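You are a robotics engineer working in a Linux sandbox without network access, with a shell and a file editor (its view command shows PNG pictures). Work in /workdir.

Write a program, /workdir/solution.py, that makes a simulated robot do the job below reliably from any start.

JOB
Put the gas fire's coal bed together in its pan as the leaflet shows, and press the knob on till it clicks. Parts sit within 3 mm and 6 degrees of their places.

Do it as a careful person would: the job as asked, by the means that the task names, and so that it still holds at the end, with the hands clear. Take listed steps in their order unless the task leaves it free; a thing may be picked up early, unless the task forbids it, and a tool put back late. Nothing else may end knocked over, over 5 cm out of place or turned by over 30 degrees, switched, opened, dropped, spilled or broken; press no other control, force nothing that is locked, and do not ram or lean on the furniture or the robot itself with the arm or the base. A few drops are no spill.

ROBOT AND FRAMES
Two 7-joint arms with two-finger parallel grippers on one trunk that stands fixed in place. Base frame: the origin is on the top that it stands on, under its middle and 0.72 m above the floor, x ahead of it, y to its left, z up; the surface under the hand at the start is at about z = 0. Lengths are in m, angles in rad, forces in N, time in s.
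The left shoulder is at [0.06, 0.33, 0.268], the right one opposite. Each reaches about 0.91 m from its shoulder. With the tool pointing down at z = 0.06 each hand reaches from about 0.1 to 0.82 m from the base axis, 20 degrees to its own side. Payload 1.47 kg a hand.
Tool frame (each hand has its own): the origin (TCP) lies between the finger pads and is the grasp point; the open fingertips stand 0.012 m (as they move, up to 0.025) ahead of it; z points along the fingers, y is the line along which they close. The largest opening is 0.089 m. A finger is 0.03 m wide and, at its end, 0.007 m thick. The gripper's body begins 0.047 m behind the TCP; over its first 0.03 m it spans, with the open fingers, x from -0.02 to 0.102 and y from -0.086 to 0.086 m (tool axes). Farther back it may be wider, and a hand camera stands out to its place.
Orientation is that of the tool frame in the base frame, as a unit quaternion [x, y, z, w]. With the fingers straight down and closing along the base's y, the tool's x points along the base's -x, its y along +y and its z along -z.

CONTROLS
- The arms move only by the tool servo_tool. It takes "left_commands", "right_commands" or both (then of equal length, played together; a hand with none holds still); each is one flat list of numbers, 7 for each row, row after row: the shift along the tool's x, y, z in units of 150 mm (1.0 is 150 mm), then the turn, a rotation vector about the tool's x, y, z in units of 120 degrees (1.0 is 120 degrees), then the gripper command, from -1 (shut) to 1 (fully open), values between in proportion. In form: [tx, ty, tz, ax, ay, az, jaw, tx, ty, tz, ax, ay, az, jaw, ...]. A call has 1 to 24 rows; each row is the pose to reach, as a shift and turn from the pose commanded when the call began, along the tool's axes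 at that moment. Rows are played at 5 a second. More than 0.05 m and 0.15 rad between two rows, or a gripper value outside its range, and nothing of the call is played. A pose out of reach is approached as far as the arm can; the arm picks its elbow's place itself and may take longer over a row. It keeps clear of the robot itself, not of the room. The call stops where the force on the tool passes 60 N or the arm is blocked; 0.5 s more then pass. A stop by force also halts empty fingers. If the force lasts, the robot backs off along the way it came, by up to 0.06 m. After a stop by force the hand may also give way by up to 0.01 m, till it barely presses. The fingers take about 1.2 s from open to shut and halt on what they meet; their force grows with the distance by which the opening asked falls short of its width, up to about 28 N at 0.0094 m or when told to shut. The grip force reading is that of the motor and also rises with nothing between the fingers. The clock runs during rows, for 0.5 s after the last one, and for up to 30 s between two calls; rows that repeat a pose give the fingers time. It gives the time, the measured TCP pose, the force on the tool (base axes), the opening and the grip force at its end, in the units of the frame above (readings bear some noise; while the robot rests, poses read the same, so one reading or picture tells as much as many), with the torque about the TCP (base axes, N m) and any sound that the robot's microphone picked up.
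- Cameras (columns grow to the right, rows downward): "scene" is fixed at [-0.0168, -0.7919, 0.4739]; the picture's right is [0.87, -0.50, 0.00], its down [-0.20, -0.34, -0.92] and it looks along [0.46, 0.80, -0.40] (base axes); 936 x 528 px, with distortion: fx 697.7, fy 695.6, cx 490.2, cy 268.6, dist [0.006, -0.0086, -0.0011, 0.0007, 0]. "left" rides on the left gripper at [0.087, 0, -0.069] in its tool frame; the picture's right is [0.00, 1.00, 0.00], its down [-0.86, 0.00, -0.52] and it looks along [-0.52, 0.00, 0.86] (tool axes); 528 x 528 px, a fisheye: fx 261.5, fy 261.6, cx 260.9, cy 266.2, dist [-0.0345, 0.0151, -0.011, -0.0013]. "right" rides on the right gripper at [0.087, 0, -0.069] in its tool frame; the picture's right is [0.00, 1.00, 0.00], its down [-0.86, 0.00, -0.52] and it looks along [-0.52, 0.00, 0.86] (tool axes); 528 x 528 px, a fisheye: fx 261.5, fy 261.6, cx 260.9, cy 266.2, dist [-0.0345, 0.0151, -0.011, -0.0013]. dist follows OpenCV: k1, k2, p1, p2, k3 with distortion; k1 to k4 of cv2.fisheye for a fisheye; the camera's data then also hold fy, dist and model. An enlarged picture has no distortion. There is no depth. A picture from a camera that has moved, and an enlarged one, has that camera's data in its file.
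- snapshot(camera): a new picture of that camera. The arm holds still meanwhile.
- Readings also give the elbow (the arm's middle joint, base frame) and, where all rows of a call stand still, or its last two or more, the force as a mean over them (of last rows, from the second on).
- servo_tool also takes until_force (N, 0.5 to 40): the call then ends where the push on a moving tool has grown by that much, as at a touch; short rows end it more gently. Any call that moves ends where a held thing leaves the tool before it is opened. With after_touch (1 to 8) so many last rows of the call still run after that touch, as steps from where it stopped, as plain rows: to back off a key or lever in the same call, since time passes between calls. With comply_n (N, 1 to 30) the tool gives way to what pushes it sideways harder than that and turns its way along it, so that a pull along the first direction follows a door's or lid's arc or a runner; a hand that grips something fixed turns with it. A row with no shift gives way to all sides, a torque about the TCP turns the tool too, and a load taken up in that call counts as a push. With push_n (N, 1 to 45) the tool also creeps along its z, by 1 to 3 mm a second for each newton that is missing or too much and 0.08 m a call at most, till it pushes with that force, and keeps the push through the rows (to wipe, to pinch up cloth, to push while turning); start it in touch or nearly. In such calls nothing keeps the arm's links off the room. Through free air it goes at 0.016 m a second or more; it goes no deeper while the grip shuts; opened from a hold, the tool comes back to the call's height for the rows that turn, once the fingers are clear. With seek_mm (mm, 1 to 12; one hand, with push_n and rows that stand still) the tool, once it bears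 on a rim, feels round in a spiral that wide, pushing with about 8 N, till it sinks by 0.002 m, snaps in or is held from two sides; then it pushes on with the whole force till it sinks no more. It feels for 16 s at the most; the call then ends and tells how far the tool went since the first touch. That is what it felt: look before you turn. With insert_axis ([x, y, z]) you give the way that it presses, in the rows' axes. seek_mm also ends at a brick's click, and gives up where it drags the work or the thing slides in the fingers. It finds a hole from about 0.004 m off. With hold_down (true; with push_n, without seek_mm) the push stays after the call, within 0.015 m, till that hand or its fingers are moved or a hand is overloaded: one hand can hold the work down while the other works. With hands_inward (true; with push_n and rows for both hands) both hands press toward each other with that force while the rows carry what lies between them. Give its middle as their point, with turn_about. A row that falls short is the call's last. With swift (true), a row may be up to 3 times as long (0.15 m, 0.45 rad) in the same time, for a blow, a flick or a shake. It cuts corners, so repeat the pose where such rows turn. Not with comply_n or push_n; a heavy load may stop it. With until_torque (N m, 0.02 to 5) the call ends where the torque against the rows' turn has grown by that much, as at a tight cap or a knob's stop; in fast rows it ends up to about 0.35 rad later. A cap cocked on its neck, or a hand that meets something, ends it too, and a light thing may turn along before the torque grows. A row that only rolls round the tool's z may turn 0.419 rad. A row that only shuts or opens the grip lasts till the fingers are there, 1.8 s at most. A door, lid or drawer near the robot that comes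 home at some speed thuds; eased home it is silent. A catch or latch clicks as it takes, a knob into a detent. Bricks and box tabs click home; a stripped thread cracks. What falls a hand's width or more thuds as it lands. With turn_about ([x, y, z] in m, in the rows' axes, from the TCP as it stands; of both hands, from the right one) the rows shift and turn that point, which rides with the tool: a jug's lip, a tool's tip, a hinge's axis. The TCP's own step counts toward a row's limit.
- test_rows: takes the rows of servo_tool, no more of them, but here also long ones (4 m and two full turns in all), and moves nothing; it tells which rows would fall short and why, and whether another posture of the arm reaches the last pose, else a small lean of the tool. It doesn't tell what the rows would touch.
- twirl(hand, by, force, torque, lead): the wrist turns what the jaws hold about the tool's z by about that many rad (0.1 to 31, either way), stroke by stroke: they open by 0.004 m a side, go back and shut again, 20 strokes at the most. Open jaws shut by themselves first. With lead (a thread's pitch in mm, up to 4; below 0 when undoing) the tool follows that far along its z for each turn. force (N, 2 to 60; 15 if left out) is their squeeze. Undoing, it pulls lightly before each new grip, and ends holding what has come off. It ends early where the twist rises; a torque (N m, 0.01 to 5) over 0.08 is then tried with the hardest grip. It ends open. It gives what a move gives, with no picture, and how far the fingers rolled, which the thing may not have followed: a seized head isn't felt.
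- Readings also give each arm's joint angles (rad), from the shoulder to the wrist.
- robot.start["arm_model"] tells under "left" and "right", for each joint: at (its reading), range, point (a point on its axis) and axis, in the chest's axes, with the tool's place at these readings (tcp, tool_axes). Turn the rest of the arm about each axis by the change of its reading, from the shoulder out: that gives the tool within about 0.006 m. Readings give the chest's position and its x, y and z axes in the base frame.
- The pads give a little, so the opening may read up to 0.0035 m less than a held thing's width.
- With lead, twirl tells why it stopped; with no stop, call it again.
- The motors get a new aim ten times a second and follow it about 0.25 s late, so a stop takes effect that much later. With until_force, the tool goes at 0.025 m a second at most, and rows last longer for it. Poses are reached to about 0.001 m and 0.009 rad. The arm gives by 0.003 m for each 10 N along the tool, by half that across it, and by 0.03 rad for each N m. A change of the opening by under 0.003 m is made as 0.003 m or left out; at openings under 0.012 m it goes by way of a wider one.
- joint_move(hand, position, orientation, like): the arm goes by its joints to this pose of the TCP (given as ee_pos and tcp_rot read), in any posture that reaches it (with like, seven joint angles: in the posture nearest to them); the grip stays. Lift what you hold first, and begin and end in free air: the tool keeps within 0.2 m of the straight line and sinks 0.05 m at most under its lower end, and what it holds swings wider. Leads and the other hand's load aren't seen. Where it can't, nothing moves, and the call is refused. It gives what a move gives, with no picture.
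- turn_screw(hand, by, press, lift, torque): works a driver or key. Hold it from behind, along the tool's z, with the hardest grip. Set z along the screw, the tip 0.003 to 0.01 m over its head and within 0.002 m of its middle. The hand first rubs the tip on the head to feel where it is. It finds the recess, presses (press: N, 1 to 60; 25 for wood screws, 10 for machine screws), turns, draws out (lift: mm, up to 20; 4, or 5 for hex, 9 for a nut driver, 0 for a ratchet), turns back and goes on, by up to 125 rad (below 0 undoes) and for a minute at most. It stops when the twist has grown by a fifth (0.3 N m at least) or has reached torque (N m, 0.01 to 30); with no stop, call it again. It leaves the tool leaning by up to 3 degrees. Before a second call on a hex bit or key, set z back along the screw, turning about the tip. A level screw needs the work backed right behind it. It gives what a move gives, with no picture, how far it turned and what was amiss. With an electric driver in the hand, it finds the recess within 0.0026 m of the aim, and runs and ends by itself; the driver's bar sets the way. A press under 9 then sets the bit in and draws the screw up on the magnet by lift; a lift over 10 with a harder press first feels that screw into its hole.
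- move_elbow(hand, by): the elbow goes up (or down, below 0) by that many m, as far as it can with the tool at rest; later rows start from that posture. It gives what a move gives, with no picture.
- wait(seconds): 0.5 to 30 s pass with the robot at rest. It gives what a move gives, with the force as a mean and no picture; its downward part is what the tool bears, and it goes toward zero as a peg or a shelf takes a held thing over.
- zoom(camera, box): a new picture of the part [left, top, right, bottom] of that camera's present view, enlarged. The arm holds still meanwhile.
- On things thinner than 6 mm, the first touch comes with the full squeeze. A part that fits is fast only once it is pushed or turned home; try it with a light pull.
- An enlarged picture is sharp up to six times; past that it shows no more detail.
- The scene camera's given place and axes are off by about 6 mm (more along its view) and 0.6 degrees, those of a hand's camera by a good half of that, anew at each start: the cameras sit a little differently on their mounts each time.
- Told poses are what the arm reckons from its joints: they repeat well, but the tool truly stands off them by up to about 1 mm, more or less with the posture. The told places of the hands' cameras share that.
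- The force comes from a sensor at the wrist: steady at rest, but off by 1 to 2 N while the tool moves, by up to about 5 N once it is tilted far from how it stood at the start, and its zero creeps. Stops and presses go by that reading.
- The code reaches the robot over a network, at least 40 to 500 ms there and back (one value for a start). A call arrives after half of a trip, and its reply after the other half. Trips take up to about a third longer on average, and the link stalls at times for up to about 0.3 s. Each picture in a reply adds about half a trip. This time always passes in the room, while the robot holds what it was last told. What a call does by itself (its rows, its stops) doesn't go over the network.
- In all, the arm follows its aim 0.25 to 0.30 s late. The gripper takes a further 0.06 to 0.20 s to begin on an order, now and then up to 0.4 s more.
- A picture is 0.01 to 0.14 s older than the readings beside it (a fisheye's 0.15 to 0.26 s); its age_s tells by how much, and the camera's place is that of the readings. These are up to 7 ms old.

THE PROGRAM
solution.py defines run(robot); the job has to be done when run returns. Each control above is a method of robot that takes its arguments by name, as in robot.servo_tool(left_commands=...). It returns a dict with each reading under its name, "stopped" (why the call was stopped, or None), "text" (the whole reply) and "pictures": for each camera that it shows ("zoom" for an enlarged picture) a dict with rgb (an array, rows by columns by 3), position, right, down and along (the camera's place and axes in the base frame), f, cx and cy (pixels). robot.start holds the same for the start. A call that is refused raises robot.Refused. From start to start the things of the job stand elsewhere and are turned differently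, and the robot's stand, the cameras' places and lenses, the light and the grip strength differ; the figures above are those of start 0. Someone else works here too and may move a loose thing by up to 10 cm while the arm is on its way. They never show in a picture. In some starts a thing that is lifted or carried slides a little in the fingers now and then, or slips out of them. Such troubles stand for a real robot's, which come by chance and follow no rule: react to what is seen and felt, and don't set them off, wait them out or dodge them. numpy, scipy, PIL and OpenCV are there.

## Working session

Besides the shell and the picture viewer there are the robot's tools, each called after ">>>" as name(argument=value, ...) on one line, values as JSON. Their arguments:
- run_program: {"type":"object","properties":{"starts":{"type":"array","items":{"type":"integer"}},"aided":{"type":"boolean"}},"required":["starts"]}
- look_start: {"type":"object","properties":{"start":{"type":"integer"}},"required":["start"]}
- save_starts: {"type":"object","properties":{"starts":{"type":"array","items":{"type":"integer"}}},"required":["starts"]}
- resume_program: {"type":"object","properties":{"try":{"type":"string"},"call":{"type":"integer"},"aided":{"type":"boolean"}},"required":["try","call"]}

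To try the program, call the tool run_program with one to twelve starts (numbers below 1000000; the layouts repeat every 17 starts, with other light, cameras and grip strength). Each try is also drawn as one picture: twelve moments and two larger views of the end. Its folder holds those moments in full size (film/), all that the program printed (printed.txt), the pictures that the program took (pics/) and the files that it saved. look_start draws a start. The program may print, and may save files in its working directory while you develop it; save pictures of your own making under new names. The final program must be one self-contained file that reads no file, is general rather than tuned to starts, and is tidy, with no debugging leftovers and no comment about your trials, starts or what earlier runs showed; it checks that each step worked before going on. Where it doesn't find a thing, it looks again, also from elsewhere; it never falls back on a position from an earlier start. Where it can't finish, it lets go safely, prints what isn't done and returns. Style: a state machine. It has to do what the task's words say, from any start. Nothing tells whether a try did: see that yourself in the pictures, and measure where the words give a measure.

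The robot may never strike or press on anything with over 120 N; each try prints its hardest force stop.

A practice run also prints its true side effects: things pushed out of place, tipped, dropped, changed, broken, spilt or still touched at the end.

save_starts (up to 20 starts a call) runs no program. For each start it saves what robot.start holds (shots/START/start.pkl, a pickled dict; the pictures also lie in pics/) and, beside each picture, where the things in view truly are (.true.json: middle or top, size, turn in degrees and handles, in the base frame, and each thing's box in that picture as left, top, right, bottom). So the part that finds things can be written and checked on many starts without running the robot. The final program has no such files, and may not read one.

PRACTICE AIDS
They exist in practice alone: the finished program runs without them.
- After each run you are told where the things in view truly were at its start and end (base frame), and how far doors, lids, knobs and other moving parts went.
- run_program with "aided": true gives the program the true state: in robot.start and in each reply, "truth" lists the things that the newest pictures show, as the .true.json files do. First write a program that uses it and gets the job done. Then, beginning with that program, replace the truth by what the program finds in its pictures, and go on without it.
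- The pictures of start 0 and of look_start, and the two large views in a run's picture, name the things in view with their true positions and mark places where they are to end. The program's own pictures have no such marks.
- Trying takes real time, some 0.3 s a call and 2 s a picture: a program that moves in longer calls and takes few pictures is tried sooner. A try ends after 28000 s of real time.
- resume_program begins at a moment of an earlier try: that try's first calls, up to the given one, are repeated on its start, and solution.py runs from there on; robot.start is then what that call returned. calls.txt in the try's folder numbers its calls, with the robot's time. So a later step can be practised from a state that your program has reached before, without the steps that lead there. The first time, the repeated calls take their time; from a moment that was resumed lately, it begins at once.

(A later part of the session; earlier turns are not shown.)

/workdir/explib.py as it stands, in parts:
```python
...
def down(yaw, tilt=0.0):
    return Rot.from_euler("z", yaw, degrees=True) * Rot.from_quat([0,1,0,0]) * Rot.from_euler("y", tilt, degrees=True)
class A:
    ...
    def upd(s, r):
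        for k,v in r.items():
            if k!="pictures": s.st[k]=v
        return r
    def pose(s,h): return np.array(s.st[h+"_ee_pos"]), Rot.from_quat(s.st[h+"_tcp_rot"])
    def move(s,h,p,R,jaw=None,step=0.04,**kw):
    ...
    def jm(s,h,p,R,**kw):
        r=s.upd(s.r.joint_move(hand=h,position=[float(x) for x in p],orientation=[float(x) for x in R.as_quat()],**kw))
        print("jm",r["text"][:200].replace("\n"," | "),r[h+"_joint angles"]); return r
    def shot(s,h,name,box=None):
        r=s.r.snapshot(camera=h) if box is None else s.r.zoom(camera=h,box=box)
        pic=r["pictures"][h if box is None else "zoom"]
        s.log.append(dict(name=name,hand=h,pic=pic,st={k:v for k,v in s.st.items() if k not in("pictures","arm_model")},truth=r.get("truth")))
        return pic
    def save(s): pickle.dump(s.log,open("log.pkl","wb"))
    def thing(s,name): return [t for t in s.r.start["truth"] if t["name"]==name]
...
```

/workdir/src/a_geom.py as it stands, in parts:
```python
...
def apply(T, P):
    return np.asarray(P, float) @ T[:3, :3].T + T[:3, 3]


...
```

View /workdir/v/a.png

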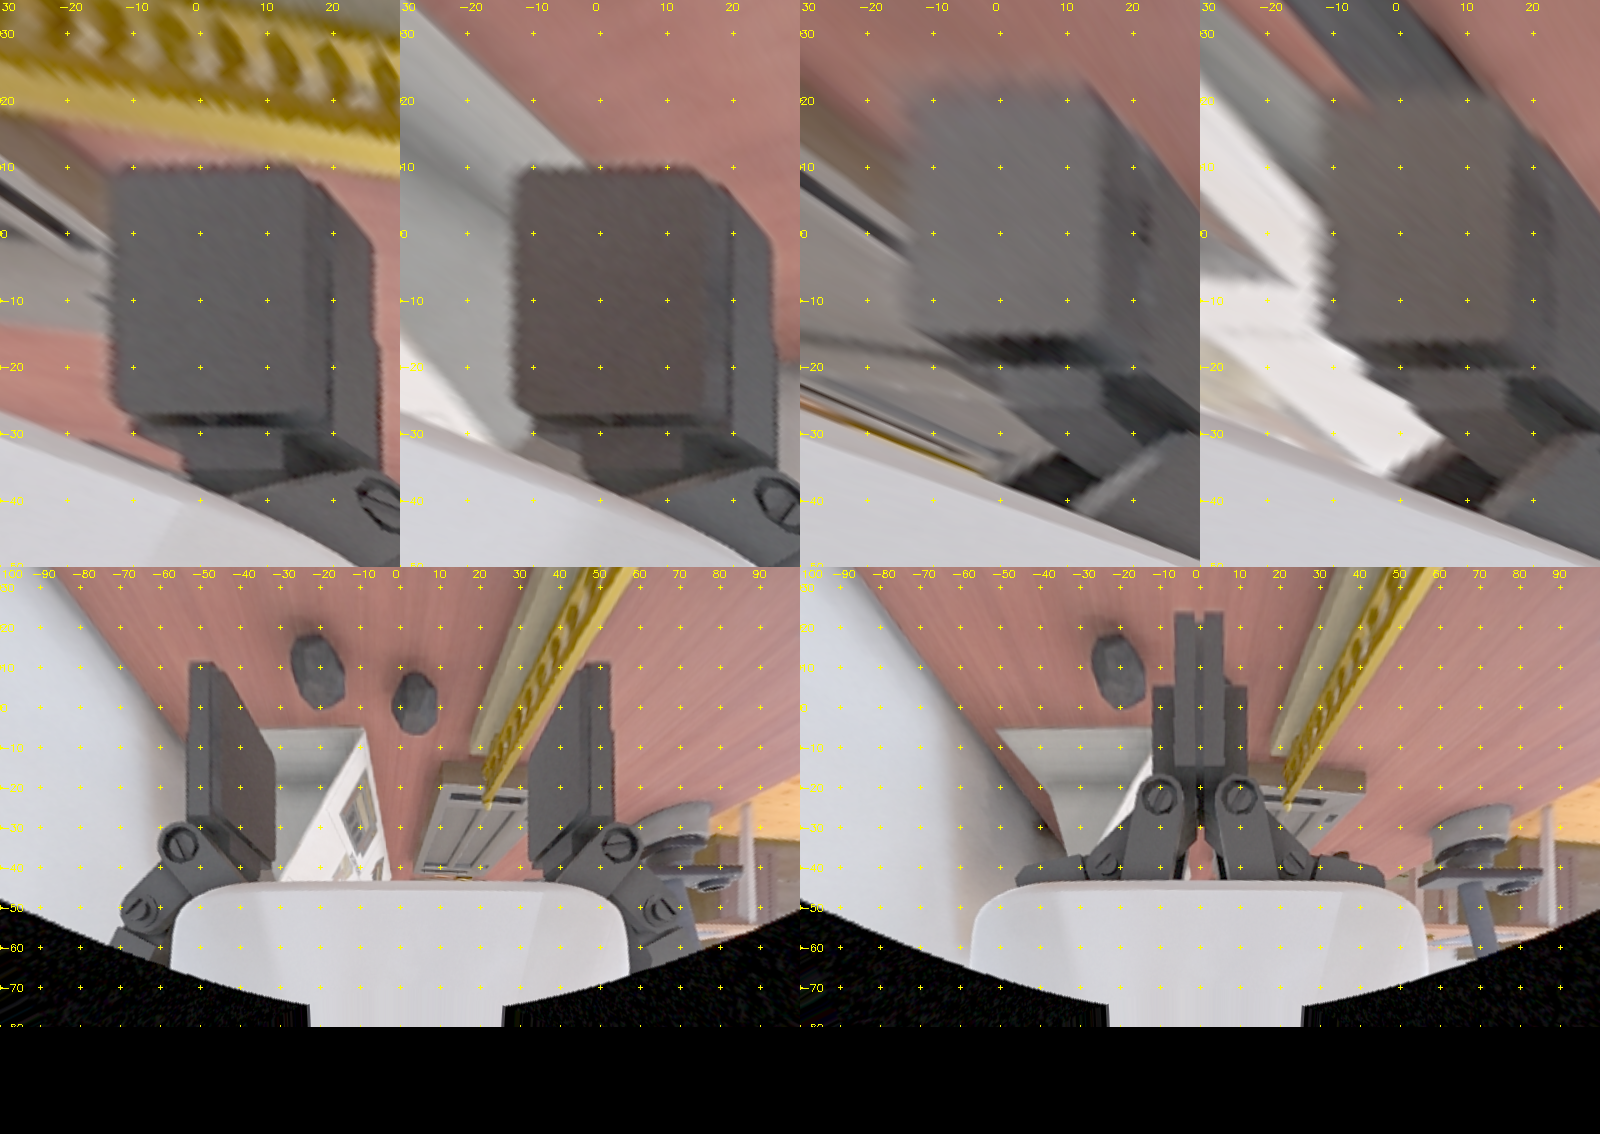

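```bash
cd /workdir; cat explib.py > solution.py; cat >> solution.py <<'E'
def tip(w): return 0.012+np.sqrt(0.055**2-(0.035465-(0.0889-w)/2)**2)-0.042039
def jawof(w): return w/0.0889*2-1
def pp(a,h,name,src,yaw,zs,w,dst,dyaw,force=8):
    r=a.r
    g=np.array([src[0],src[1],zs+tip(w)])
    a.move(h,[*a.pose(h)[0][:2],0.25],a.pose(h)[1])
    a.jm(h,[g[0],g[1],0.25],down(yaw))
    a.move(h,g+[0,0,0.06],down(yaw),jawof(w+0.022))
    a.move(h,g,down(yaw))
    a.move(h,g,down(yaw),-1); 
    a.move(h,[g[0],g[1],0.22],down(yaw),-1); x=a.upd(r.wait(seconds=0.6)); print("HELD",name,x[h+"_wrist_force"],x[h+"_ft_torque"],x[h+"_grip_width"])
    a.shot(h,name+" up")
    a.move(h,[dst[0],dst[1],0.22],down(dyaw))
    d=np.array([dst[0],dst[1],dst[2]+g[2]+0.012])
    a.move(h,d,down(dyaw)); a.move(h,d,down(dyaw)); a.upd(r.wait(seconds=0.5))
    a.shot(h,name+" hover"); print("T",[t for t in a.log[-1]["truth"] if t["name"]==name])
    a.shot(h,name+" hover z",[100,60,430,440])
    x=a.move(h,d-[0,0,0.045],down(dyaw),step=0.003,until_force=force); print("SEAT",name,"drop",round(d[2]-0.012-a.pose(h)[0][2],4),x["text"].split("\n")[0],[k for k in x if k not in a.r.start and k!="pictures"], x["stopped"])
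    if name=="valve knob":
        print(x["text"])
    p,R=a.pose(h)
    a.move(h,p,R,jawof(w+0.012)); a.move(h,[p[0],p[1],0.2],R)
def run(robot):
    a=A(robot)
    pan=a.thing("burner pan")[0]; py=-96.17; Rp=Rot.from_euler("z",py,degrees=True); pc=np.array([0.3523,0.0127,0])
    P=lambda x,y,z: pc+Rp.apply([x/1000,y/1000,z/1000])
    for h,y in (("right",-0.45),("left",0.15)):
        a.move(h,[0.3,y,0.3],down(90 if h=="right" else -90))
        for jaw in (1,0):
            a.move(h,[0.3,y,0.3],down(90 if h=="right" else -90),jaw); a.upd(robot.wait(seconds=0.6))
            a.shot(h,"fing"); a.shot(h,"fing z",[60,280,260,470]); a.shot(h,"fing z",[270,280,470,470])
    for i in range(6): a.move("left",[0.3,0.15,0.3],down(-90))
    pp(a,"left","burner plaque",(0.3436,0.2785),180-5.96,0.014,0.038,P(0,-17.5,34),py)
    pp(a,"left","coal support",(0.3708,0.3985),180-4.25,0.029,0.05,P(0,42.5,34),py)
    a.move("left",[0.3,0.45,0.3],down(180))
    Rr=Rot.from_euler("z",-101.16,degrees=True)
    for s in (-1,1):
        pp(a,"right","side cheek",(np.array([0.1817,-0.4259,0])+Rr.apply([s*0.03,0.018,0]))[:2],-101.16+270,0.008+0.064,0.014,P(s*122,16+18,34-8),py+270)
    pp(a,"right","brass fret",(0.357,-0.2784),-96.1,0.008+0.04,0.01,P(0,-66.5,34-8),py)
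    for c,x in zip(((0.459,-0.227),(0.543,-0.255),(0.4695,-0.4118)),(-64,0,64)):
        pp(a,"right","moulded coal",c,-90 if x else 180,0.013,0.046,P(x,42.5,76),py)
    a.move("right",[0.3,-0.45,0.3],down(180))
    pp(a,"left","valve knob",(0.169,0.119),180,0.004,0.034,P(-178,-45,58),py+180,35)
    a.shot("left","end")
    a.save()
E
```

```text
(no output)
```

>>> run_program(starts=[7], aided=true)

```text
start 7: the program ran to its end; ended at 249 s after 184 calls; force stops 0; side effects: none; picture: runs/008_start7/film.png
truly, at the start (base frame, m): burner pan middle [0.355, 0.042, 0.029], turned -96.0 degrees; burner plaque middle [0.344, 0.278, 0.013], turned -6.0 degrees; coal support middle [0.371, 0.398, 0.025], turned -4.0 degrees; moulded coal middle [0.459, -0.227, 0.021], turned -98.0 degrees; moulded coal middle [0.543, -0.255, 0.021], turned -61.0 degrees; moulded coal middle [0.47, -0.412, 0.021], turned 70.0 degrees; side cheek middle [0.188, -0.396, 0.058], turned -101.0 degrees; side cheek middle [0.176, -0.455, 0.058], turned -101.0 degrees; brass fret middle [0.357, -0.278, 0.044], turned -96.0 degrees; valve knob middle [0.169, 0.119, 0.011], turned 143.0 degrees; fret stand middle [0.357, -0.278, 0.011], turned -96.0 degrees; gas fire leaflet middle [0.605, 0.027, 0.132], turned -89.0 degrees; cheek rack middle [0.182, -0.426, 0.011], turned -101.0 degrees
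truly, at the end (base frame, m): burner pan middle [0.355, 0.042, 0.029], turned -96.0 degrees; burner plaque middle [0.334, 0.014, 0.037], turned 84.0 degrees; coal support middle [0.394, 0.008, 0.049], turned 84.0 degrees; moulded coal middle [0.4, 0.071, 0.087], turned -105.0 degrees; moulded coal middle [0.394, 0.008, 0.087], turned 24.0 degrees; moulded coal middle [0.388, -0.056, 0.087], turned 65.0 degrees; side cheek middle [0.381, 0.132, 0.068], turned -96.0 degrees; side cheek middle [0.355, -0.111, 0.068], turned -96.0 degrees; brass fret middle [0.286, 0.019, 0.054], turned -96.0 degrees; valve knob middle [0.326, 0.194, 0.055], turned 50.0 degrees; cheek rack middle [0.182, -0.426, 0.011], turned -101.0 degrees; gas fire leaflet middle [0.605, 0.027, 0.132], turned -89.0 degrees; fret stand middle [0.355, -0.278, 0.011], turned -96.0 degrees; cedar slat middle [0.262, -0.829, 0.076], turned -97.0 degrees; cedar slat middle [0.217, -0.824, 0.076], turned -97.0 degrees; cedar slat middle [0.306, -0.835, 0.076], turned -97.0 degrees
 -0.81 -0.1 ] deg [-0.26 -0.39 -0.15] None [ 0.9  -0.64 -0.38  2.6  -0.24  1.16 -0.99] [0.7, 0.1, 0.5] 0.0337 28.0 []
move left [0.3267 0.1945 0.0984] err mm [-1.09  1.29  0.23] deg [-0.24  0.09  0.01] None [ 0.9  -0.4  -0.47  2.81 -0.27  0.71 -1.01] [0.4, 0.6, 0.6] 0.0337 27.3 []
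move left [0.3267 0.1945 0.0984] err mm [ 0.11 -0.41  0.13] deg [ 0.32 -0.02  0.01] None [ 0.9  -0.39 -0.46  2.8  -0.27  0.71 -1.  ] [0.7, 0.2, 0.5] 0.0337 27.7 []
T [{'name': 'valve knob', 'centre': [0.327, 0.194, 0.081], 'size': [0.034, 0.034, 0.022], 'yaw': 47.0, 'tilt': 0, 'foot_top_z': [0.07, 0.092]}]
move left [0.3267 0.1945 0.0534] err mm [-1.59 -1.41 12.03] deg [ 0.25  0.07 -0.15] stopped in row 16 (left hand): the force on the tool changed by as much as was asked; the commanded pose now lies on the row's line, as far along as the tool got [ 0.92 -0.27 -0.48  2.84 -0.24  0.56 -1.03] [0.6, -1.3, -6.1] 0.0337 28.0 []
SEAT valve knob drop 0.021 time: 245.1 ["left joints allow a turn about the tool's z of", 'heard', 'stopped in row 16 (left hand)'] stopped in row 16 (left hand): the force on the tool changed by as much as was asked; the commanded pose now lies on the row's line, as far along as the tool got
time: 245.1
left_ee_pos: [0.3251, 0.1931, 0.0654]
left_tcp_rot: [-0.667, 0.745, 0.002, 0.001]
left_wrist_force: [0.6, -1.3, -6.1]
left_ft_torque: [-0.15, 0.12, -0.03]
left_grip_width: 0.0337
left_finger_force: 28.0
left_joint angles: [0.915, -0.272, -0.485, 2.838, -0.243, 0.564, -1.028]
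left_elbow: [0.0591, 0.372, 0.563]
right_ee_pos: [0.2995, -0.4496, 0.302]
right_tcp_rot: [1.0, 0.001, 0.001, 0.001]
right_wrist_force: [-0.1, 0.5, 0.1]
right_ft_torque: [-0.06, 0.0, 0.0]
right_grip_width: 0.0578
right_finger_force: 0.2
right_joint angles: [0.028, -0.798, -0.337, 2.442, -0.241, 1.47, -0.188]
right_elbow: [-0.1139, -0.352, 0.508]
left joints allow a turn about the tool's z of: [2.618, -4.363]
chest position: [0.0001, 0.0002, 0.2677]
chest axes: [[1.0, 0.0, -0.0001], [0.0, 1.0, 0.0], [0.0001, 0.0, 1.0]]
heard: snap
stopped in row 16 (left hand): the force on the tool changed by as much as was asked; the commanded pose now lies on the row's line, as far along as the tool got
move left [0.3251 0.1931 0.0654] err mm [ 0.   0.  -0.1] deg [0. 0. 0.] None [ 0.92 -0.27 -0.48  2.84 -0.24  0.56 -1.03] [0.7, 0.6, 0.7] 0.0465 0.0 []
move left [0.3251 0.1931 0.2   ] err mm [1.3 1.3 1.8] deg [-0.24  0.09  0.16] None [ 0.87 -0.61 -0.36  2.63 -0.23  1.11 -1.  ] [0.7, 0.0, 0.8] 0.0465 0.0 []
```

```bash
cd /workdir; grep -vE "^jm|^(left|right)_|^chest" runs/008_start7/printed.txt | sed -E 's/stopped in row ([0-9]+) \(... ?.? hand\): the force.*got/STOP\1/; s/\[[-0-9. ]{28,}\]//' | awk 'NR>4&&NR<=10 || /HELD|SEAT|STOP|^T /' | cut -c1-260
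```

```text
move left [0.3  0.15 0.3 ] err mm [-0.2  0.6 -0.2] deg [ 0.08  0.24 -0.16] None  [0.1, 0.2, 0.0] 0.0888 0.2 []
move left [0.3  0.15 0.3 ] err mm [-0.3 -0.4  0.7] deg [-0.08 -0.24  0.32] None  [-0.2, 0.4, 0.1] 0.0449 0.1 []
move left [0.3  0.15 0.3 ] err mm [ 0.8  0.5 -0.3] deg [-0.    0.32 -0.16] None  [1.1, 0.5, 0.3] 0.0449 0.0 []
move left [0.3  0.15 0.3 ] err mm [-0.6 -0.5 -0.4] deg [-0.08 -0.24 -0.16] None  [0.1, 0.3, 0.2] 0.0449 0.1 []
move left [0.3  0.15 0.3 ] err mm [-0.4  0.5  0.4] deg [-0.08 -0.24  0.49] None  [-0.1, 0.6, 0.4] 0.0449 0.2 []
move left [0.3  0.15 0.3 ] err mm [ 0.5  0.1 -0.7] deg [-0.    0.32 -0.16] None  [0.0, 0.5, 0.4] 0.0449 0.1 []
HELD burner plaque [0.3, 0.1, -1.5] [-0.01, 0.03, -0.01] 0.038
T [{'name': 'burner plaque', 'centre': [0.334, 0.012, 0.06], 'size': [0.2, 0.038, 0.026], 'yaw': 83.0, 'tilt': 0, 'foot_top_z': [0.047, 0.074]}]
move left [0.3349 0.0146 0.039 ] err mm [-0.    0.62 27.86] deg [-0.57 -0.05  0.49] STOP9  [0.2, 0.6, -0.6] 0.038 26.7 []
SEAT burner plaque drop 0.0051 time: 45.9 ["left joints allow a turn about the tool's z of", 'stopped in row 9 (left hand)'] STOP9
HELD coal support [0.6, 0.4, -1.3] [-0.05, 0.09, -0.01] 0.0502
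T [{'name': 'coal support', 'centre': [0.393, 0.007, 0.071], 'size': [0.2, 0.05, 0.05], 'yaw': 84.0, 'tilt': 1, 'foot_top_z': [0.045, 0.097]}]
move left [0.3946 0.0081 0.0526] err mm [-0.35  0.07 23.42] deg [-0.09 -0.08  0.17] STOP10  [-2.2, 1.5, 3.5] 0.0502 27.8 []
SEAT coal support drop 0.0096 time: 69.6 ["left joints allow a turn about the tool's z of", 'stopped in row 10 (left hand)'] STOP10
HELD side cheek [0.0, 0.0, -0.8] [0.0, -0.01, 0.0] 0.0139
T [{'name': 'side cheek', 'centre': [0.381, 0.132, 0.095], 'size': [0.014, 0.104, 0.1], 'yaw': -96.0, 'tilt': 0, 'foot_top_z': [0.045, 0.145]}, {'name': 'side cheek', 'centre': [0.176, -0.455, 0.058], 'size': [0.014, 0.104, 0.1], 'yaw': -101.0, 'tilt': 0, 'foo
SEAT side cheek drop 0.0158 time: 98.5 ["right joints allow a turn about the tool's z of", 'stopped in row 12 (right hand)'] stopped in row 12 (right hand): the force on the tool changed by as much as was asked; the commanded pose now lies on the row's line, a
HELD side cheek [-0.1, 0.1, -0.7] [-0.01, -0.02, 0.0] 0.0139
T [{'name': 'side cheek', 'centre': [0.381, 0.132, 0.068], 'size': [0.014, 0.104, 0.1], 'yaw': -96.0, 'tilt': 0, 'foot_top_z': [0.018, 0.118]}, {'name': 'side cheek', 'centre': [0.355, -0.111, 0.097], 'size': [0.014, 0.104, 0.1], 'yaw': -96.0, 'tilt': 0, 'foot
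SEAT side cheek drop 0.0167 time: 121.1 ["right joints allow a turn about the tool's z of", 'stopped in row 13 (right hand)'] stopped in row 13 (right hand): the force on the tool changed by as much as was asked; the commanded pose now lies on the row's line, 
HELD brass fret [-0.1, 0.2, -3.5] [-0.03, -0.02, 0.0] 0.0096
T [{'name': 'brass fret', 'centre': [0.286, 0.021, 0.081], 'size': [0.25, 0.01, 0.073], 'yaw': -96.0, 'tilt': 0, 'foot_top_z': [0.044, 0.118]}]
SEAT brass fret drop 0.0011 time: 143.2 ["right joints allow a turn about the tool's z of", 'stopped in row 6 (right hand)'] stopped in row 6 (right hand): the force on the tool changed by as much as was asked; the commanded pose now lies on the row's line, as
HELD moulded coal [-0.1, 0.2, -0.3] [-0.03, -0.02, -0.01] 0.0455
T [{'name': 'moulded coal', 'centre': [0.401, 0.071, 0.114], 'size': [0.047, 0.047, 0.042], 'yaw': -105.0, 'tilt': 5, 'foot_top_z': [0.09, 0.137]}, {'name': 'moulded coal', 'centre': [0.543, -0.255, 0.021], 'size': [0.047, 0.047, 0.042], 'yaw': -61.0, 'tilt': 
SEAT moulded coal drop 0.0134 time: 166.3 ["right joints allow a turn about the tool's z of", 'stopped in row 12 (right hand)'] stopped in row 12 (right hand): the force on the tool changed by as much as was asked; the commanded pose now lies on the row's line
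HELD moulded coal [-0.1, 0.1, -0.3] [-0.02, -0.01, -0.01] 0.0465
T [{'name': 'moulded coal', 'centre': [0.4, 0.071, 0.087], 'size': [0.047, 0.047, 0.042], 'yaw': -105.0, 'tilt': 0, 'foot_top_z': [0.066, 0.108]}, {'name': 'moulded coal', 'centre': [0.394, 0.008, 0.11], 'size': [0.047, 0.047, 0.042], 'yaw': 23.0, 'tilt': 1, '
SEAT moulded coal drop 0.0103 time: 191.9 ["right joints allow a turn about the tool's z of", 'stopped in row 11 (right hand)'] stopped in row 11 (right hand): the force on the tool changed by as much as was asked; the commanded pose now lies on the row's line
HELD moulded coal [0.0, 0.1, -0.4] [-0.02, 0.0, 0.0] 0.0465
T [{'name': 'moulded coal', 'centre': [0.4, 0.071, 0.087], 'size': [0.047, 0.047, 0.042], 'yaw': -105.0, 'tilt': 0, 'foot_top_z': [0.066, 0.108]}, {'name': 'moulded coal', 'centre': [0.394, 0.008, 0.087], 'size': [0.047, 0.047, 0.042], 'yaw': 24.0, 'tilt': 0, 
SEAT moulded coal drop 0.0092 time: 217.4 ["right joints allow a turn about the tool's z of", 'stopped in row 10 (right hand)'] stopped in row 10 (right hand): the force on the tool changed by as much as was asked; the commanded pose now lies on the row's line
HELD valve knob [0.3, 0.4, 0.4] [-0.06, 0.03, -0.01] 0.0337
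T [{'name': 'valve knob', 'centre': [0.327, 0.194, 0.081], 'size': [0.034, 0.034, 0.022], 'yaw': 47.0, 'tilt': 0, 'foot_top_z': [0.07, 0.092]}]
move left [0.3267 0.1945 0.0534] err mm [-1.59 -1.41 12.03] deg [ 0.25  0.07 -0.15] STOP16  [0.6, -1.3, -6.1] 0.0337 28.0 []
SEAT valve knob drop 0.021 time: 245.1 ["left joints allow a turn about the tool's z of", 'heard', 'stopped in row 16 (left hand)'] STOP16
STOP16
```

View /workdir/runs/008_start7/film.png

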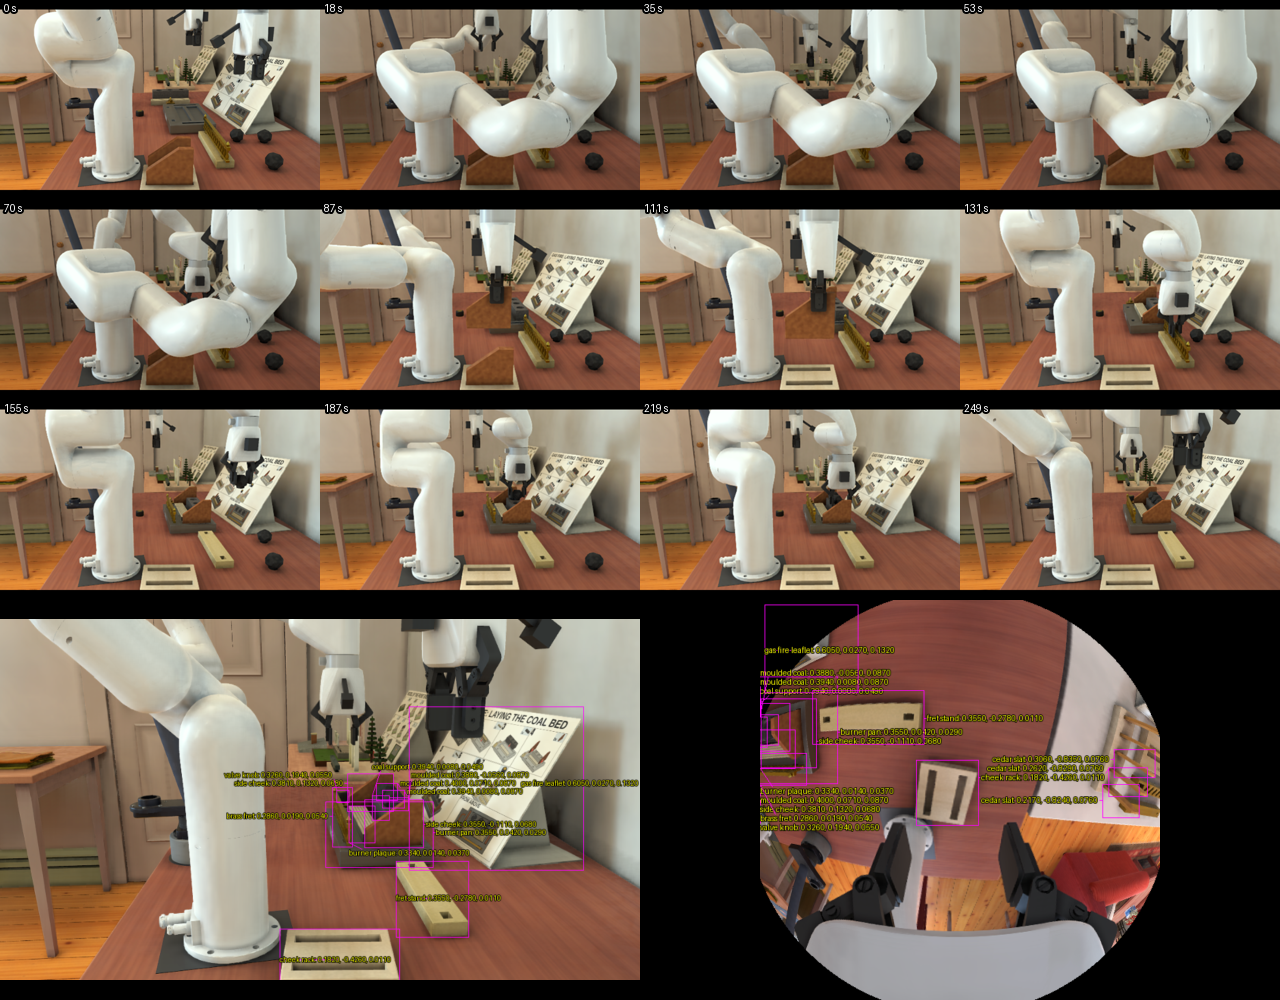

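```bash
cd /workdir; cat explib.py > solution.py; cat >> solution.py <<'E'
def run(robot):
    a=A(robot); h="left"
    p=np.array([0.35,0.15,0.25]); R=down(-90)
    a.move("right",[0.35,-0.4,0.3],down(0))
    a.jm(h,p,R,like=[0.55,-0.3,0,2.2,0,1.2,1.0])
    cmd=[p,R]
    def err(tag):
        p1,R1=a.pose(h); print(tag,np.round((p1-cmd[0])*1000,1),np.round(np.degrees((R1*cmd[1].inv()).as_rotvec()),2),a.st["time"],a.st[h+"_joint angles"])
    def go(p,R,n,rep=0,**kw):
        d=cmd[1].inv().apply(p-cmd[0]); w=(cmd[1].inv()*R).as_rotvec(); rows=[]
        for i in list(range(1,n+1))+[n]*rep: rows+=list(d*i/n/0.15)+list(w*i/n/np.radians(120))+[1]
        a.upd(robot.servo_tool(left_commands=[float(x) for x in rows],**kw)); cmd[:]=[p,R]
    err("jm")
    rng=np.random.default_rng(0)
    for i in range(4):
        go(p+rng.uniform(-.06,.06,3),down(-90+rng.uniform(-15,15)),6); err("big"); a.upd(robot.wait(seconds=1)); err("  wait")
        go(cmd[0],cmd[1],1); err("  same"); go(cmd[0],cmd[1],4); err("  same4")
    for i in range(8):
        go(cmd[0]+[0.0005,0,0],cmd[1],1); err("0.5mm")
    for i in range(6):
        go(cmd[0],Rot.from_euler("z",0.2,degrees=True)*cmd[1],1); err("0.2deg")
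    for i in range(6):
        go(cmd[0]+[0,0,-0.004],cmd[1],2); err("down")
    for i in range(3):
        go(cmd[0]+[0,0,0.02],cmd[1],1,2); err("up rep")
        go(cmd[0]+[0,0,-0.02],cmd[1],5,until_force=5); err("down uf")
        go(cmd[0]+[0,0,0.02],cmd[1],1,2); err("up rep")
        go(cmd[0]+[0,0,-0.02],cmd[1],5,until_force=5,comply_n=3); err("down comply")
E
```

```text
(no output)
```

>>> run_program(starts=[7])

```text
start 7: the program ran to its end; ended at 68 s after 50 calls; force stops 0; side effects: none; picture: runs/009_start7/film.png
truly, at the start (base frame, m): burner pan middle [0.355, 0.042, 0.029], turned -96.0 degrees; burner plaque middle [0.344, 0.278, 0.013], turned -6.0 degrees; coal support middle [0.371, 0.398, 0.025], turned -4.0 degrees; moulded coal middle [0.459, -0.227, 0.021], turned -98.0 degrees; moulded coal middle [0.543, -0.255, 0.021], turned -61.0 degrees; moulded coal middle [0.47, -0.412, 0.021], turned 70.0 degrees; side cheek middle [0.188, -0.396, 0.058], turned -101.0 degrees; side cheek middle [0.176, -0.455, 0.058], turned -101.0 degrees; brass fret middle [0.357, -0.278, 0.044], turned -96.0 degrees; valve knob middle [0.169, 0.119, 0.011], turned 143.0 degrees; fret stand middle [0.357, -0.278, 0.011], turned -96.0 degrees; gas fire leaflet middle [0.605, 0.027, 0.132], turned -89.0 degrees; cheek rack middle [0.182, -0.426, 0.011], turned -101.0 degrees
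truly, at the end (base frame, m): burner pan middle [0.355, 0.042, 0.029], turned -96.0 degrees; burner plaque middle [0.344, 0.278, 0.013], turned -6.0 degrees; coal support middle [0.371, 0.398, 0.025], turned -4.0 degrees; moulded coal middle [0.459, -0.227, 0.021], turned -98.0 degrees; moulded coal middle [0.543, -0.255, 0.021], turned -61.0 degrees; moulded coal middle [0.47, -0.412, 0.021], turned 70.0 degrees; side cheek middle [0.188, -0.396, 0.058], turned -101.0 degrees; side cheek middle [0.176, -0.455, 0.058], turned -101.0 degrees; brass fret middle [0.357, -0.278, 0.044], turned -96.0 degrees; valve knob middle [0.169, 0.119, 0.011], turned 143.0 degrees; gas fire leaflet middle [0.605, 0.027, 0.132], turned -89.0 degrees; fret stand middle [0.357, -0.278, 0.011], turned -96.0 degrees; cheek rack middle [0.182, -0.426, 0.011], turned -101.0 degrees
] [ 0.18  0.15 -0.25] 37.0 [-0.264, -0.325, 0.771, 2.126, 0.236, 1.264, 1.806]
0.5mm [0.3 0.1 0.2] [ 0.18  0.15 -0.25] 37.9 [-0.265, -0.319, 0.773, 2.122, 0.232, 1.264, 1.808]
0.2deg [0.2 0.1 0.1] [0.18 0.15 0.04] 38.8 [-0.265, -0.319, 0.775, 2.122, 0.234, 1.264, 1.815]
0.2deg [0.3 0.1 0.1] [ 0.17  0.15 -0.16] 39.7 [-0.265, -0.319, 0.775, 2.122, 0.234, 1.264, 1.815]
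0.2deg [0.3 0.1 0.1] [0.1  0.24 0.21] 40.6 [-0.267, -0.321, 0.777, 2.122, 0.234, 1.264, 1.824]
0.2deg [0.3 0.1 0.1] [ 0.1   0.24 -0.08] 41.5 [-0.267, -0.321, 0.777, 2.122, 0.234, 1.264, 1.824]
0.2deg [0.3 0.1 0.1] [ 0.1   0.24 -0.28] 42.3 [-0.267, -0.321, 0.777, 2.122, 0.234, 1.264, 1.824]
0.2deg [0.2 0.1 0. ] [0.17 0.15 0.09] 43.2 [-0.269, -0.321, 0.777, 2.122, 0.234, 1.264, 1.833]
down [ 0.   0.2 -0.1] [0.17 0.15 0.02] 44.3 [-0.269, -0.318, 0.78, 2.133, 0.234, 1.251, 1.833]
down [0.2 0.2 0.3] [0.17 0.15 0.02] 45.4 [-0.269, -0.316, 0.782, 2.142, 0.234, 1.241, 1.834]
down [ 0.3  0.1 -0.4] [0.17 0.15 0.02] 46.5 [-0.267, -0.312, 0.785, 2.152, 0.234, 1.227, 1.834]
down [0.1 0.2 0.2] [0.17 0.15 0.02] 47.6 [-0.267, -0.311, 0.787, 2.161, 0.234, 1.216, 1.836]
down [ 0.2  0.1 -0.3] [0.17 0.15 0.02] 48.7 [-0.267, -0.307, 0.791, 2.171, 0.232, 1.203, 1.836]
down [0.4 0.2 0.4] [0.17 0.15 0.02] 49.8 [-0.267, -0.304, 0.792, 2.178, 0.232, 1.194, 1.838]
up rep [-0.1  0.5 -0.4] [0.17 0.15 0.02] 51.1 [-0.265, -0.319, 0.775, 2.135, 0.234, 1.25, 1.833]
down uf [-0.1  0.3 -0.1] [0.17 0.15 0.02] 52.8 [-0.264, -0.304, 0.791, 2.18, 0.23, 1.192, 1.838]
up rep [-0.4  0.7  0. ] [0.17 0.15 0.09] 54.1 [-0.262, -0.319, 0.773, 2.135, 0.232, 1.251, 1.834]
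down comply [-0.1  0.3  0.3] [0.17 0.15 0.02] 55.8 [-0.26, -0.304, 0.787, 2.182, 0.23, 1.192, 1.838]
up rep [0.3 0.3 0. ] [0.   0.   0.09] 57.0 [-0.258, -0.319, 0.77, 2.136, 0.232, 1.246, 1.834]
down uf [-0.1 -0.   0.3] [0.   0.   0.02] 58.7 [-0.255, -0.307, 0.784, 2.183, 0.232, 1.189, 1.84]
up rep [-0.1  0.4 -0.4] [0.   0.   0.09] 60.0 [-0.255, -0.319, 0.766, 2.138, 0.232, 1.246, 1.836]
down comply [-0.6  0.2  0.1] [0.   0.   0.02] 61.7 [-0.251, -0.307, 0.78, 2.185, 0.232, 1.189, 1.84]
up rep [-0.1  0.4  0.5] [0.   0.   0.09] 63.0 [-0.251, -0.319, 0.763, 2.136, 0.232, 1.248, 1.836]
down uf [ 0.   0.7 -0.2] [0.   0.   0.02] 64.7 [-0.25, -0.305, 0.777, 2.185, 0.229, 1.187, 1.84]
up rep [-0.3  0.8  0.2] [0.   0.   0.09] 66.0 [-0.248, -0.319, 0.761, 2.138, 0.23, 1.246, 1.836]
down comply [-0.3 -0.  -0.3] [0.   0.   0.02] 67.7 [-0.246, -0.304, 0.775, 2.185, 0.227, 1.187, 1.843]
```

```bash
cd /workdir; cut -c1-130 $(ls -d runs/*_start7 | tail -1)/printed.txt
```

```text
move right [ 0.35 -0.4   0.3 ] err mm [-0.5 -0.2  0.4] deg [ 0.   -0.11 -0.11] None [ 1.   -1.05 -0.76  2.33 -0.64  1.68 -2.66] [0
jm time: 7.0 | left_ee_pos: [0.3498, 0.1503, 0.2496] | left_tcp_rot: [0.707, 0.707, 0.001, -0.001] | left_wrist_force: [0.3, -0.1,
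jm [-0.2  0.3 -0.4] [ 0.16  0.   -0.  ] 7.0 [-0.236, -0.592, 0.661, 2.396, 0.367, 1.255, 1.789]
big [-0.1  0.1 -0.2] [-0.05  0.25 -0.2 ] 8.9 [-0.218, -0.408, 0.756, 2.431, 0.323, 1.042, 1.642]
  wait [-0.  0. -0.] [-0.07  0.09 -0.04] 10.6 [-0.218, -0.408, 0.756, 2.431, 0.325, 1.042, 1.642]
  same [-0.  0. -0.] [-0.07  0.09 -0.04] 11.5 [-0.216, -0.408, 0.756, 2.431, 0.325, 1.042, 1.642]
  same4 [-0.  0. -0.] [-0.07  0.09 -0.04] 13.0 [-0.216, -0.408, 0.756, 2.431, 0.325, 1.042, 1.642]
big [ 0.  -0.   0.3] [0.16 0.01 0.17] 14.8 [-0.339, -0.522, 0.602, 2.335, 0.298, 1.262, 1.798]
  wait [-0.2 -0.2 -0.1] [0.15 0.17 0.09] 16.5 [-0.339, -0.52, 0.602, 2.335, 0.298, 1.262, 1.798]
  same [-0.2 -0.2 -0.1] [0.15 0.17 0.09] 17.4 [-0.339, -0.52, 0.602, 2.335, 0.298, 1.262, 1.798]
  same4 [-0.2 -0.2 -0.1] [0.15 0.17 0.09] 18.9 [-0.339, -0.52, 0.602, 2.335, 0.298, 1.262, 1.798]
big [-0.4 -0.1 -0.2] [ 0.14 -0.18 -0.04] 20.8 [-0.209, -0.628, 0.482, 2.36, 0.279, 1.358, 1.442]
  wait [-0.1 -0.2 -0.2] [ 0.14 -0.18  0.12] 22.4 [-0.211, -0.627, 0.483, 2.358, 0.278, 1.358, 1.443]
  same [-0.1 -0.2 -0.2] [ 0.14 -0.18  0.12] 23.3 [-0.211, -0.627, 0.483, 2.358, 0.278, 1.358, 1.443]
  same4 [-0.1 -0.2 -0.2] [ 0.14 -0.18  0.12] 24.8 [-0.211, -0.627, 0.483, 2.358, 0.278, 1.358, 1.443]
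big [ 0.1 -0.   0.3] [ 0.19  0.31 -0.17] 26.7 [-0.26, -0.333, 0.771, 2.131, 0.241, 1.269, 1.806]
  wait [0.  0.1 0.2] [ 0.18  0.15 -0.17] 28.4 [-0.258, -0.335, 0.77, 2.133, 0.243, 1.267, 1.805]
  same [0.  0.1 0.2] [ 0.18  0.15 -0.17] 29.3 [-0.258, -0.335, 0.77, 2.133, 0.243, 1.267, 1.805]
  same4 [0.  0.1 0.2] [ 0.18  0.15 -0.17] 30.8 [-0.258, -0.335, 0.77, 2.133, 0.243, 1.267, 1.805]
0.5mm [-0.5  0.1  0.2] [ 0.18  0.15 -0.17] 31.6 [-0.258, -0.335, 0.77, 2.133, 0.243, 1.267, 1.805]
0.5mm [-0.1 -0.1  0.1] [ 0.18  0.15 -0.25] 32.5 [-0.26, -0.332, 0.771, 2.129, 0.239, 1.265, 1.806]
0.5mm [-0.6 -0.1  0.1] [ 0.18  0.15 -0.17] 33.4 [-0.26, -0.332, 0.771, 2.129, 0.239, 1.265, 1.806]
0.5mm [-0.1 -0.5  0.2] [ 0.18  0.15 -0.25] 34.3 [-0.262, -0.326, 0.773, 2.128, 0.237, 1.265, 1.808]
0.5mm [0.6 0.2 0.1] [ 0.18  0.15 -0.17] 35.2 [-0.264, -0.325, 0.771, 2.126, 0.236, 1.264, 1.806]
0.5mm [0.1 0.1 0.2] [ 0.18  0.15 -0.25] 36.1 [-0.264, -0.325, 0.771, 2.126, 0.236, 1.264, 1.806]
0.5mm [-0.4  0.1  0.2] [ 0.18  0.15 -0.25] 37.0 [-0.264, -0.325, 0.771, 2.126, 0.236, 1.264, 1.806]
0.5mm [0.3 0.1 0.2] [ 0.18  0.15 -0.25] 37.9 [-0.265, -0.319, 0.773, 2.122, 0.232, 1.264, 1.808]
0.2deg [0.2 0.1 0.1] [0.18 0.15 0.04] 38.8 [-0.265, -0.319, 0.775, 2.122, 0.234, 1.264, 1.815]
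0.2deg [0.3 0.1 0.1] [ 0.17  0.15 -0.16] 39.7 [-0.265, -0.319, 0.775, 2.122, 0.234, 1.264, 1.815]
0.2deg [0.3 0.1 0.1] [0.1  0.24 0.21] 40.6 [-0.267, -0.321, 0.777, 2.122, 0.234, 1.264, 1.824]
0.2deg [0.3 0.1 0.1] [ 0.1   0.24 -0.08] 41.5 [-0.267, -0.321, 0.777, 2.122, 0.234, 1.264, 1.824]
0.2deg [0.3 0.1 0.1] [ 0.1   0.24 -0.28] 42.3 [-0.267, -0.321, 0.777, 2.122, 0.234, 1.264, 1.824]
0.2deg [0.2 0.1 0. ] [0.17 0.15 0.09] 43.2 [-0.269, -0.321, 0.777, 2.122, 0.234, 1.264, 1.833]
down [ 0.   0.2 -0.1] [0.17 0.15 0.02] 44.3 [-0.269, -0.318, 0.78, 2.133, 0.234, 1.251, 1.833]
down [0.2 0.2 0.3] [0.17 0.15 0.02] 45.4 [-0.269, -0.316, 0.782, 2.142, 0.234, 1.241, 1.834]
down [ 0.3  0.1 -0.4] [0.17 0.15 0.02] 46.5 [-0.267, -0.312, 0.785, 2.152, 0.234, 1.227, 1.834]
down [0.1 0.2 0.2] [0.17 0.15 0.02] 47.6 [-0.267, -0.311, 0.787, 2.161, 0.234, 1.216, 1.836]
down [ 0.2  0.1 -0.3] [0.17 0.15 0.02] 48.7 [-0.267, -0.307, 0.791, 2.171, 0.232, 1.203, 1.836]
down [0.4 0.2 0.4] [0.17 0.15 0.02] 49.8 [-0.267, -0.304, 0.792, 2.178, 0.232, 1.194, 1.838]
up rep [-0.1  0.5 -0.4] [0.17 0.15 0.02] 51.1 [-0.265, -0.319, 0.775, 2.135, 0.234, 1.25, 1.833]
down uf [-0.1  0.3 -0.1] [0.17 0.15 0.02] 52.8 [-0.264, -0.304, 0.791, 2.18, 0.23, 1.192, 1.838]
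up rep [-0.4  0.7  0. ] [0.17 0.15 0.09] 54.1 [-0.262, -0.319, 0.773, 2.135, 0.232, 1.251, 1.834]
down comply [-0.1  0.3  0.3] [0.17 0.15 0.02] 55.8 [-0.26, -0.304, 0.787, 2.182, 0.23, 1.192, 1.838]
up rep [0.3 0.3 0. ] [0.   0.   0.09] 57.0 [-0.258, -0.319, 0.77, 2.136, 0.232, 1.246, 1.834]
down uf [-0.1 -0.   0.3] [0.   0.   0.02] 58.7 [-0.255, -0.307, 0.784, 2.183, 0.232, 1.189, 1.84]
up rep [-0.1  0.4 -0.4] [0.   0.   0.09] 60.0 [-0.255, -0.319, 0.766, 2.138, 0.232, 1.246, 1.836]
down comply [-0.6  0.2  0.1] [0.   0.   0.02] 61.7 [-0.251, -0.307, 0.78, 2.185, 0.232, 1.189, 1.84]
up rep [-0.1  0.4  0.5] [0.   0.   0.09] 63.0 [-0.251, -0.319, 0.763, 2.136, 0.232, 1.248, 1.836]
down uf [ 0.   0.7 -0.2] [0.   0.   0.02] 64.7 [-0.25, -0.305, 0.777, 2.185, 0.229, 1.187, 1.84]
up rep [-0.3  0.8  0.2] [0.   0.   0.09] 66.0 [-0.248, -0.319, 0.761, 2.138, 0.23, 1.246, 1.836]
down comply [-0.3 -0.  -0.3] [0.   0.   0.02] 67.7 [-0.246, -0.304, 0.775, 2.185, 0.227, 1.187, 1.843]
```

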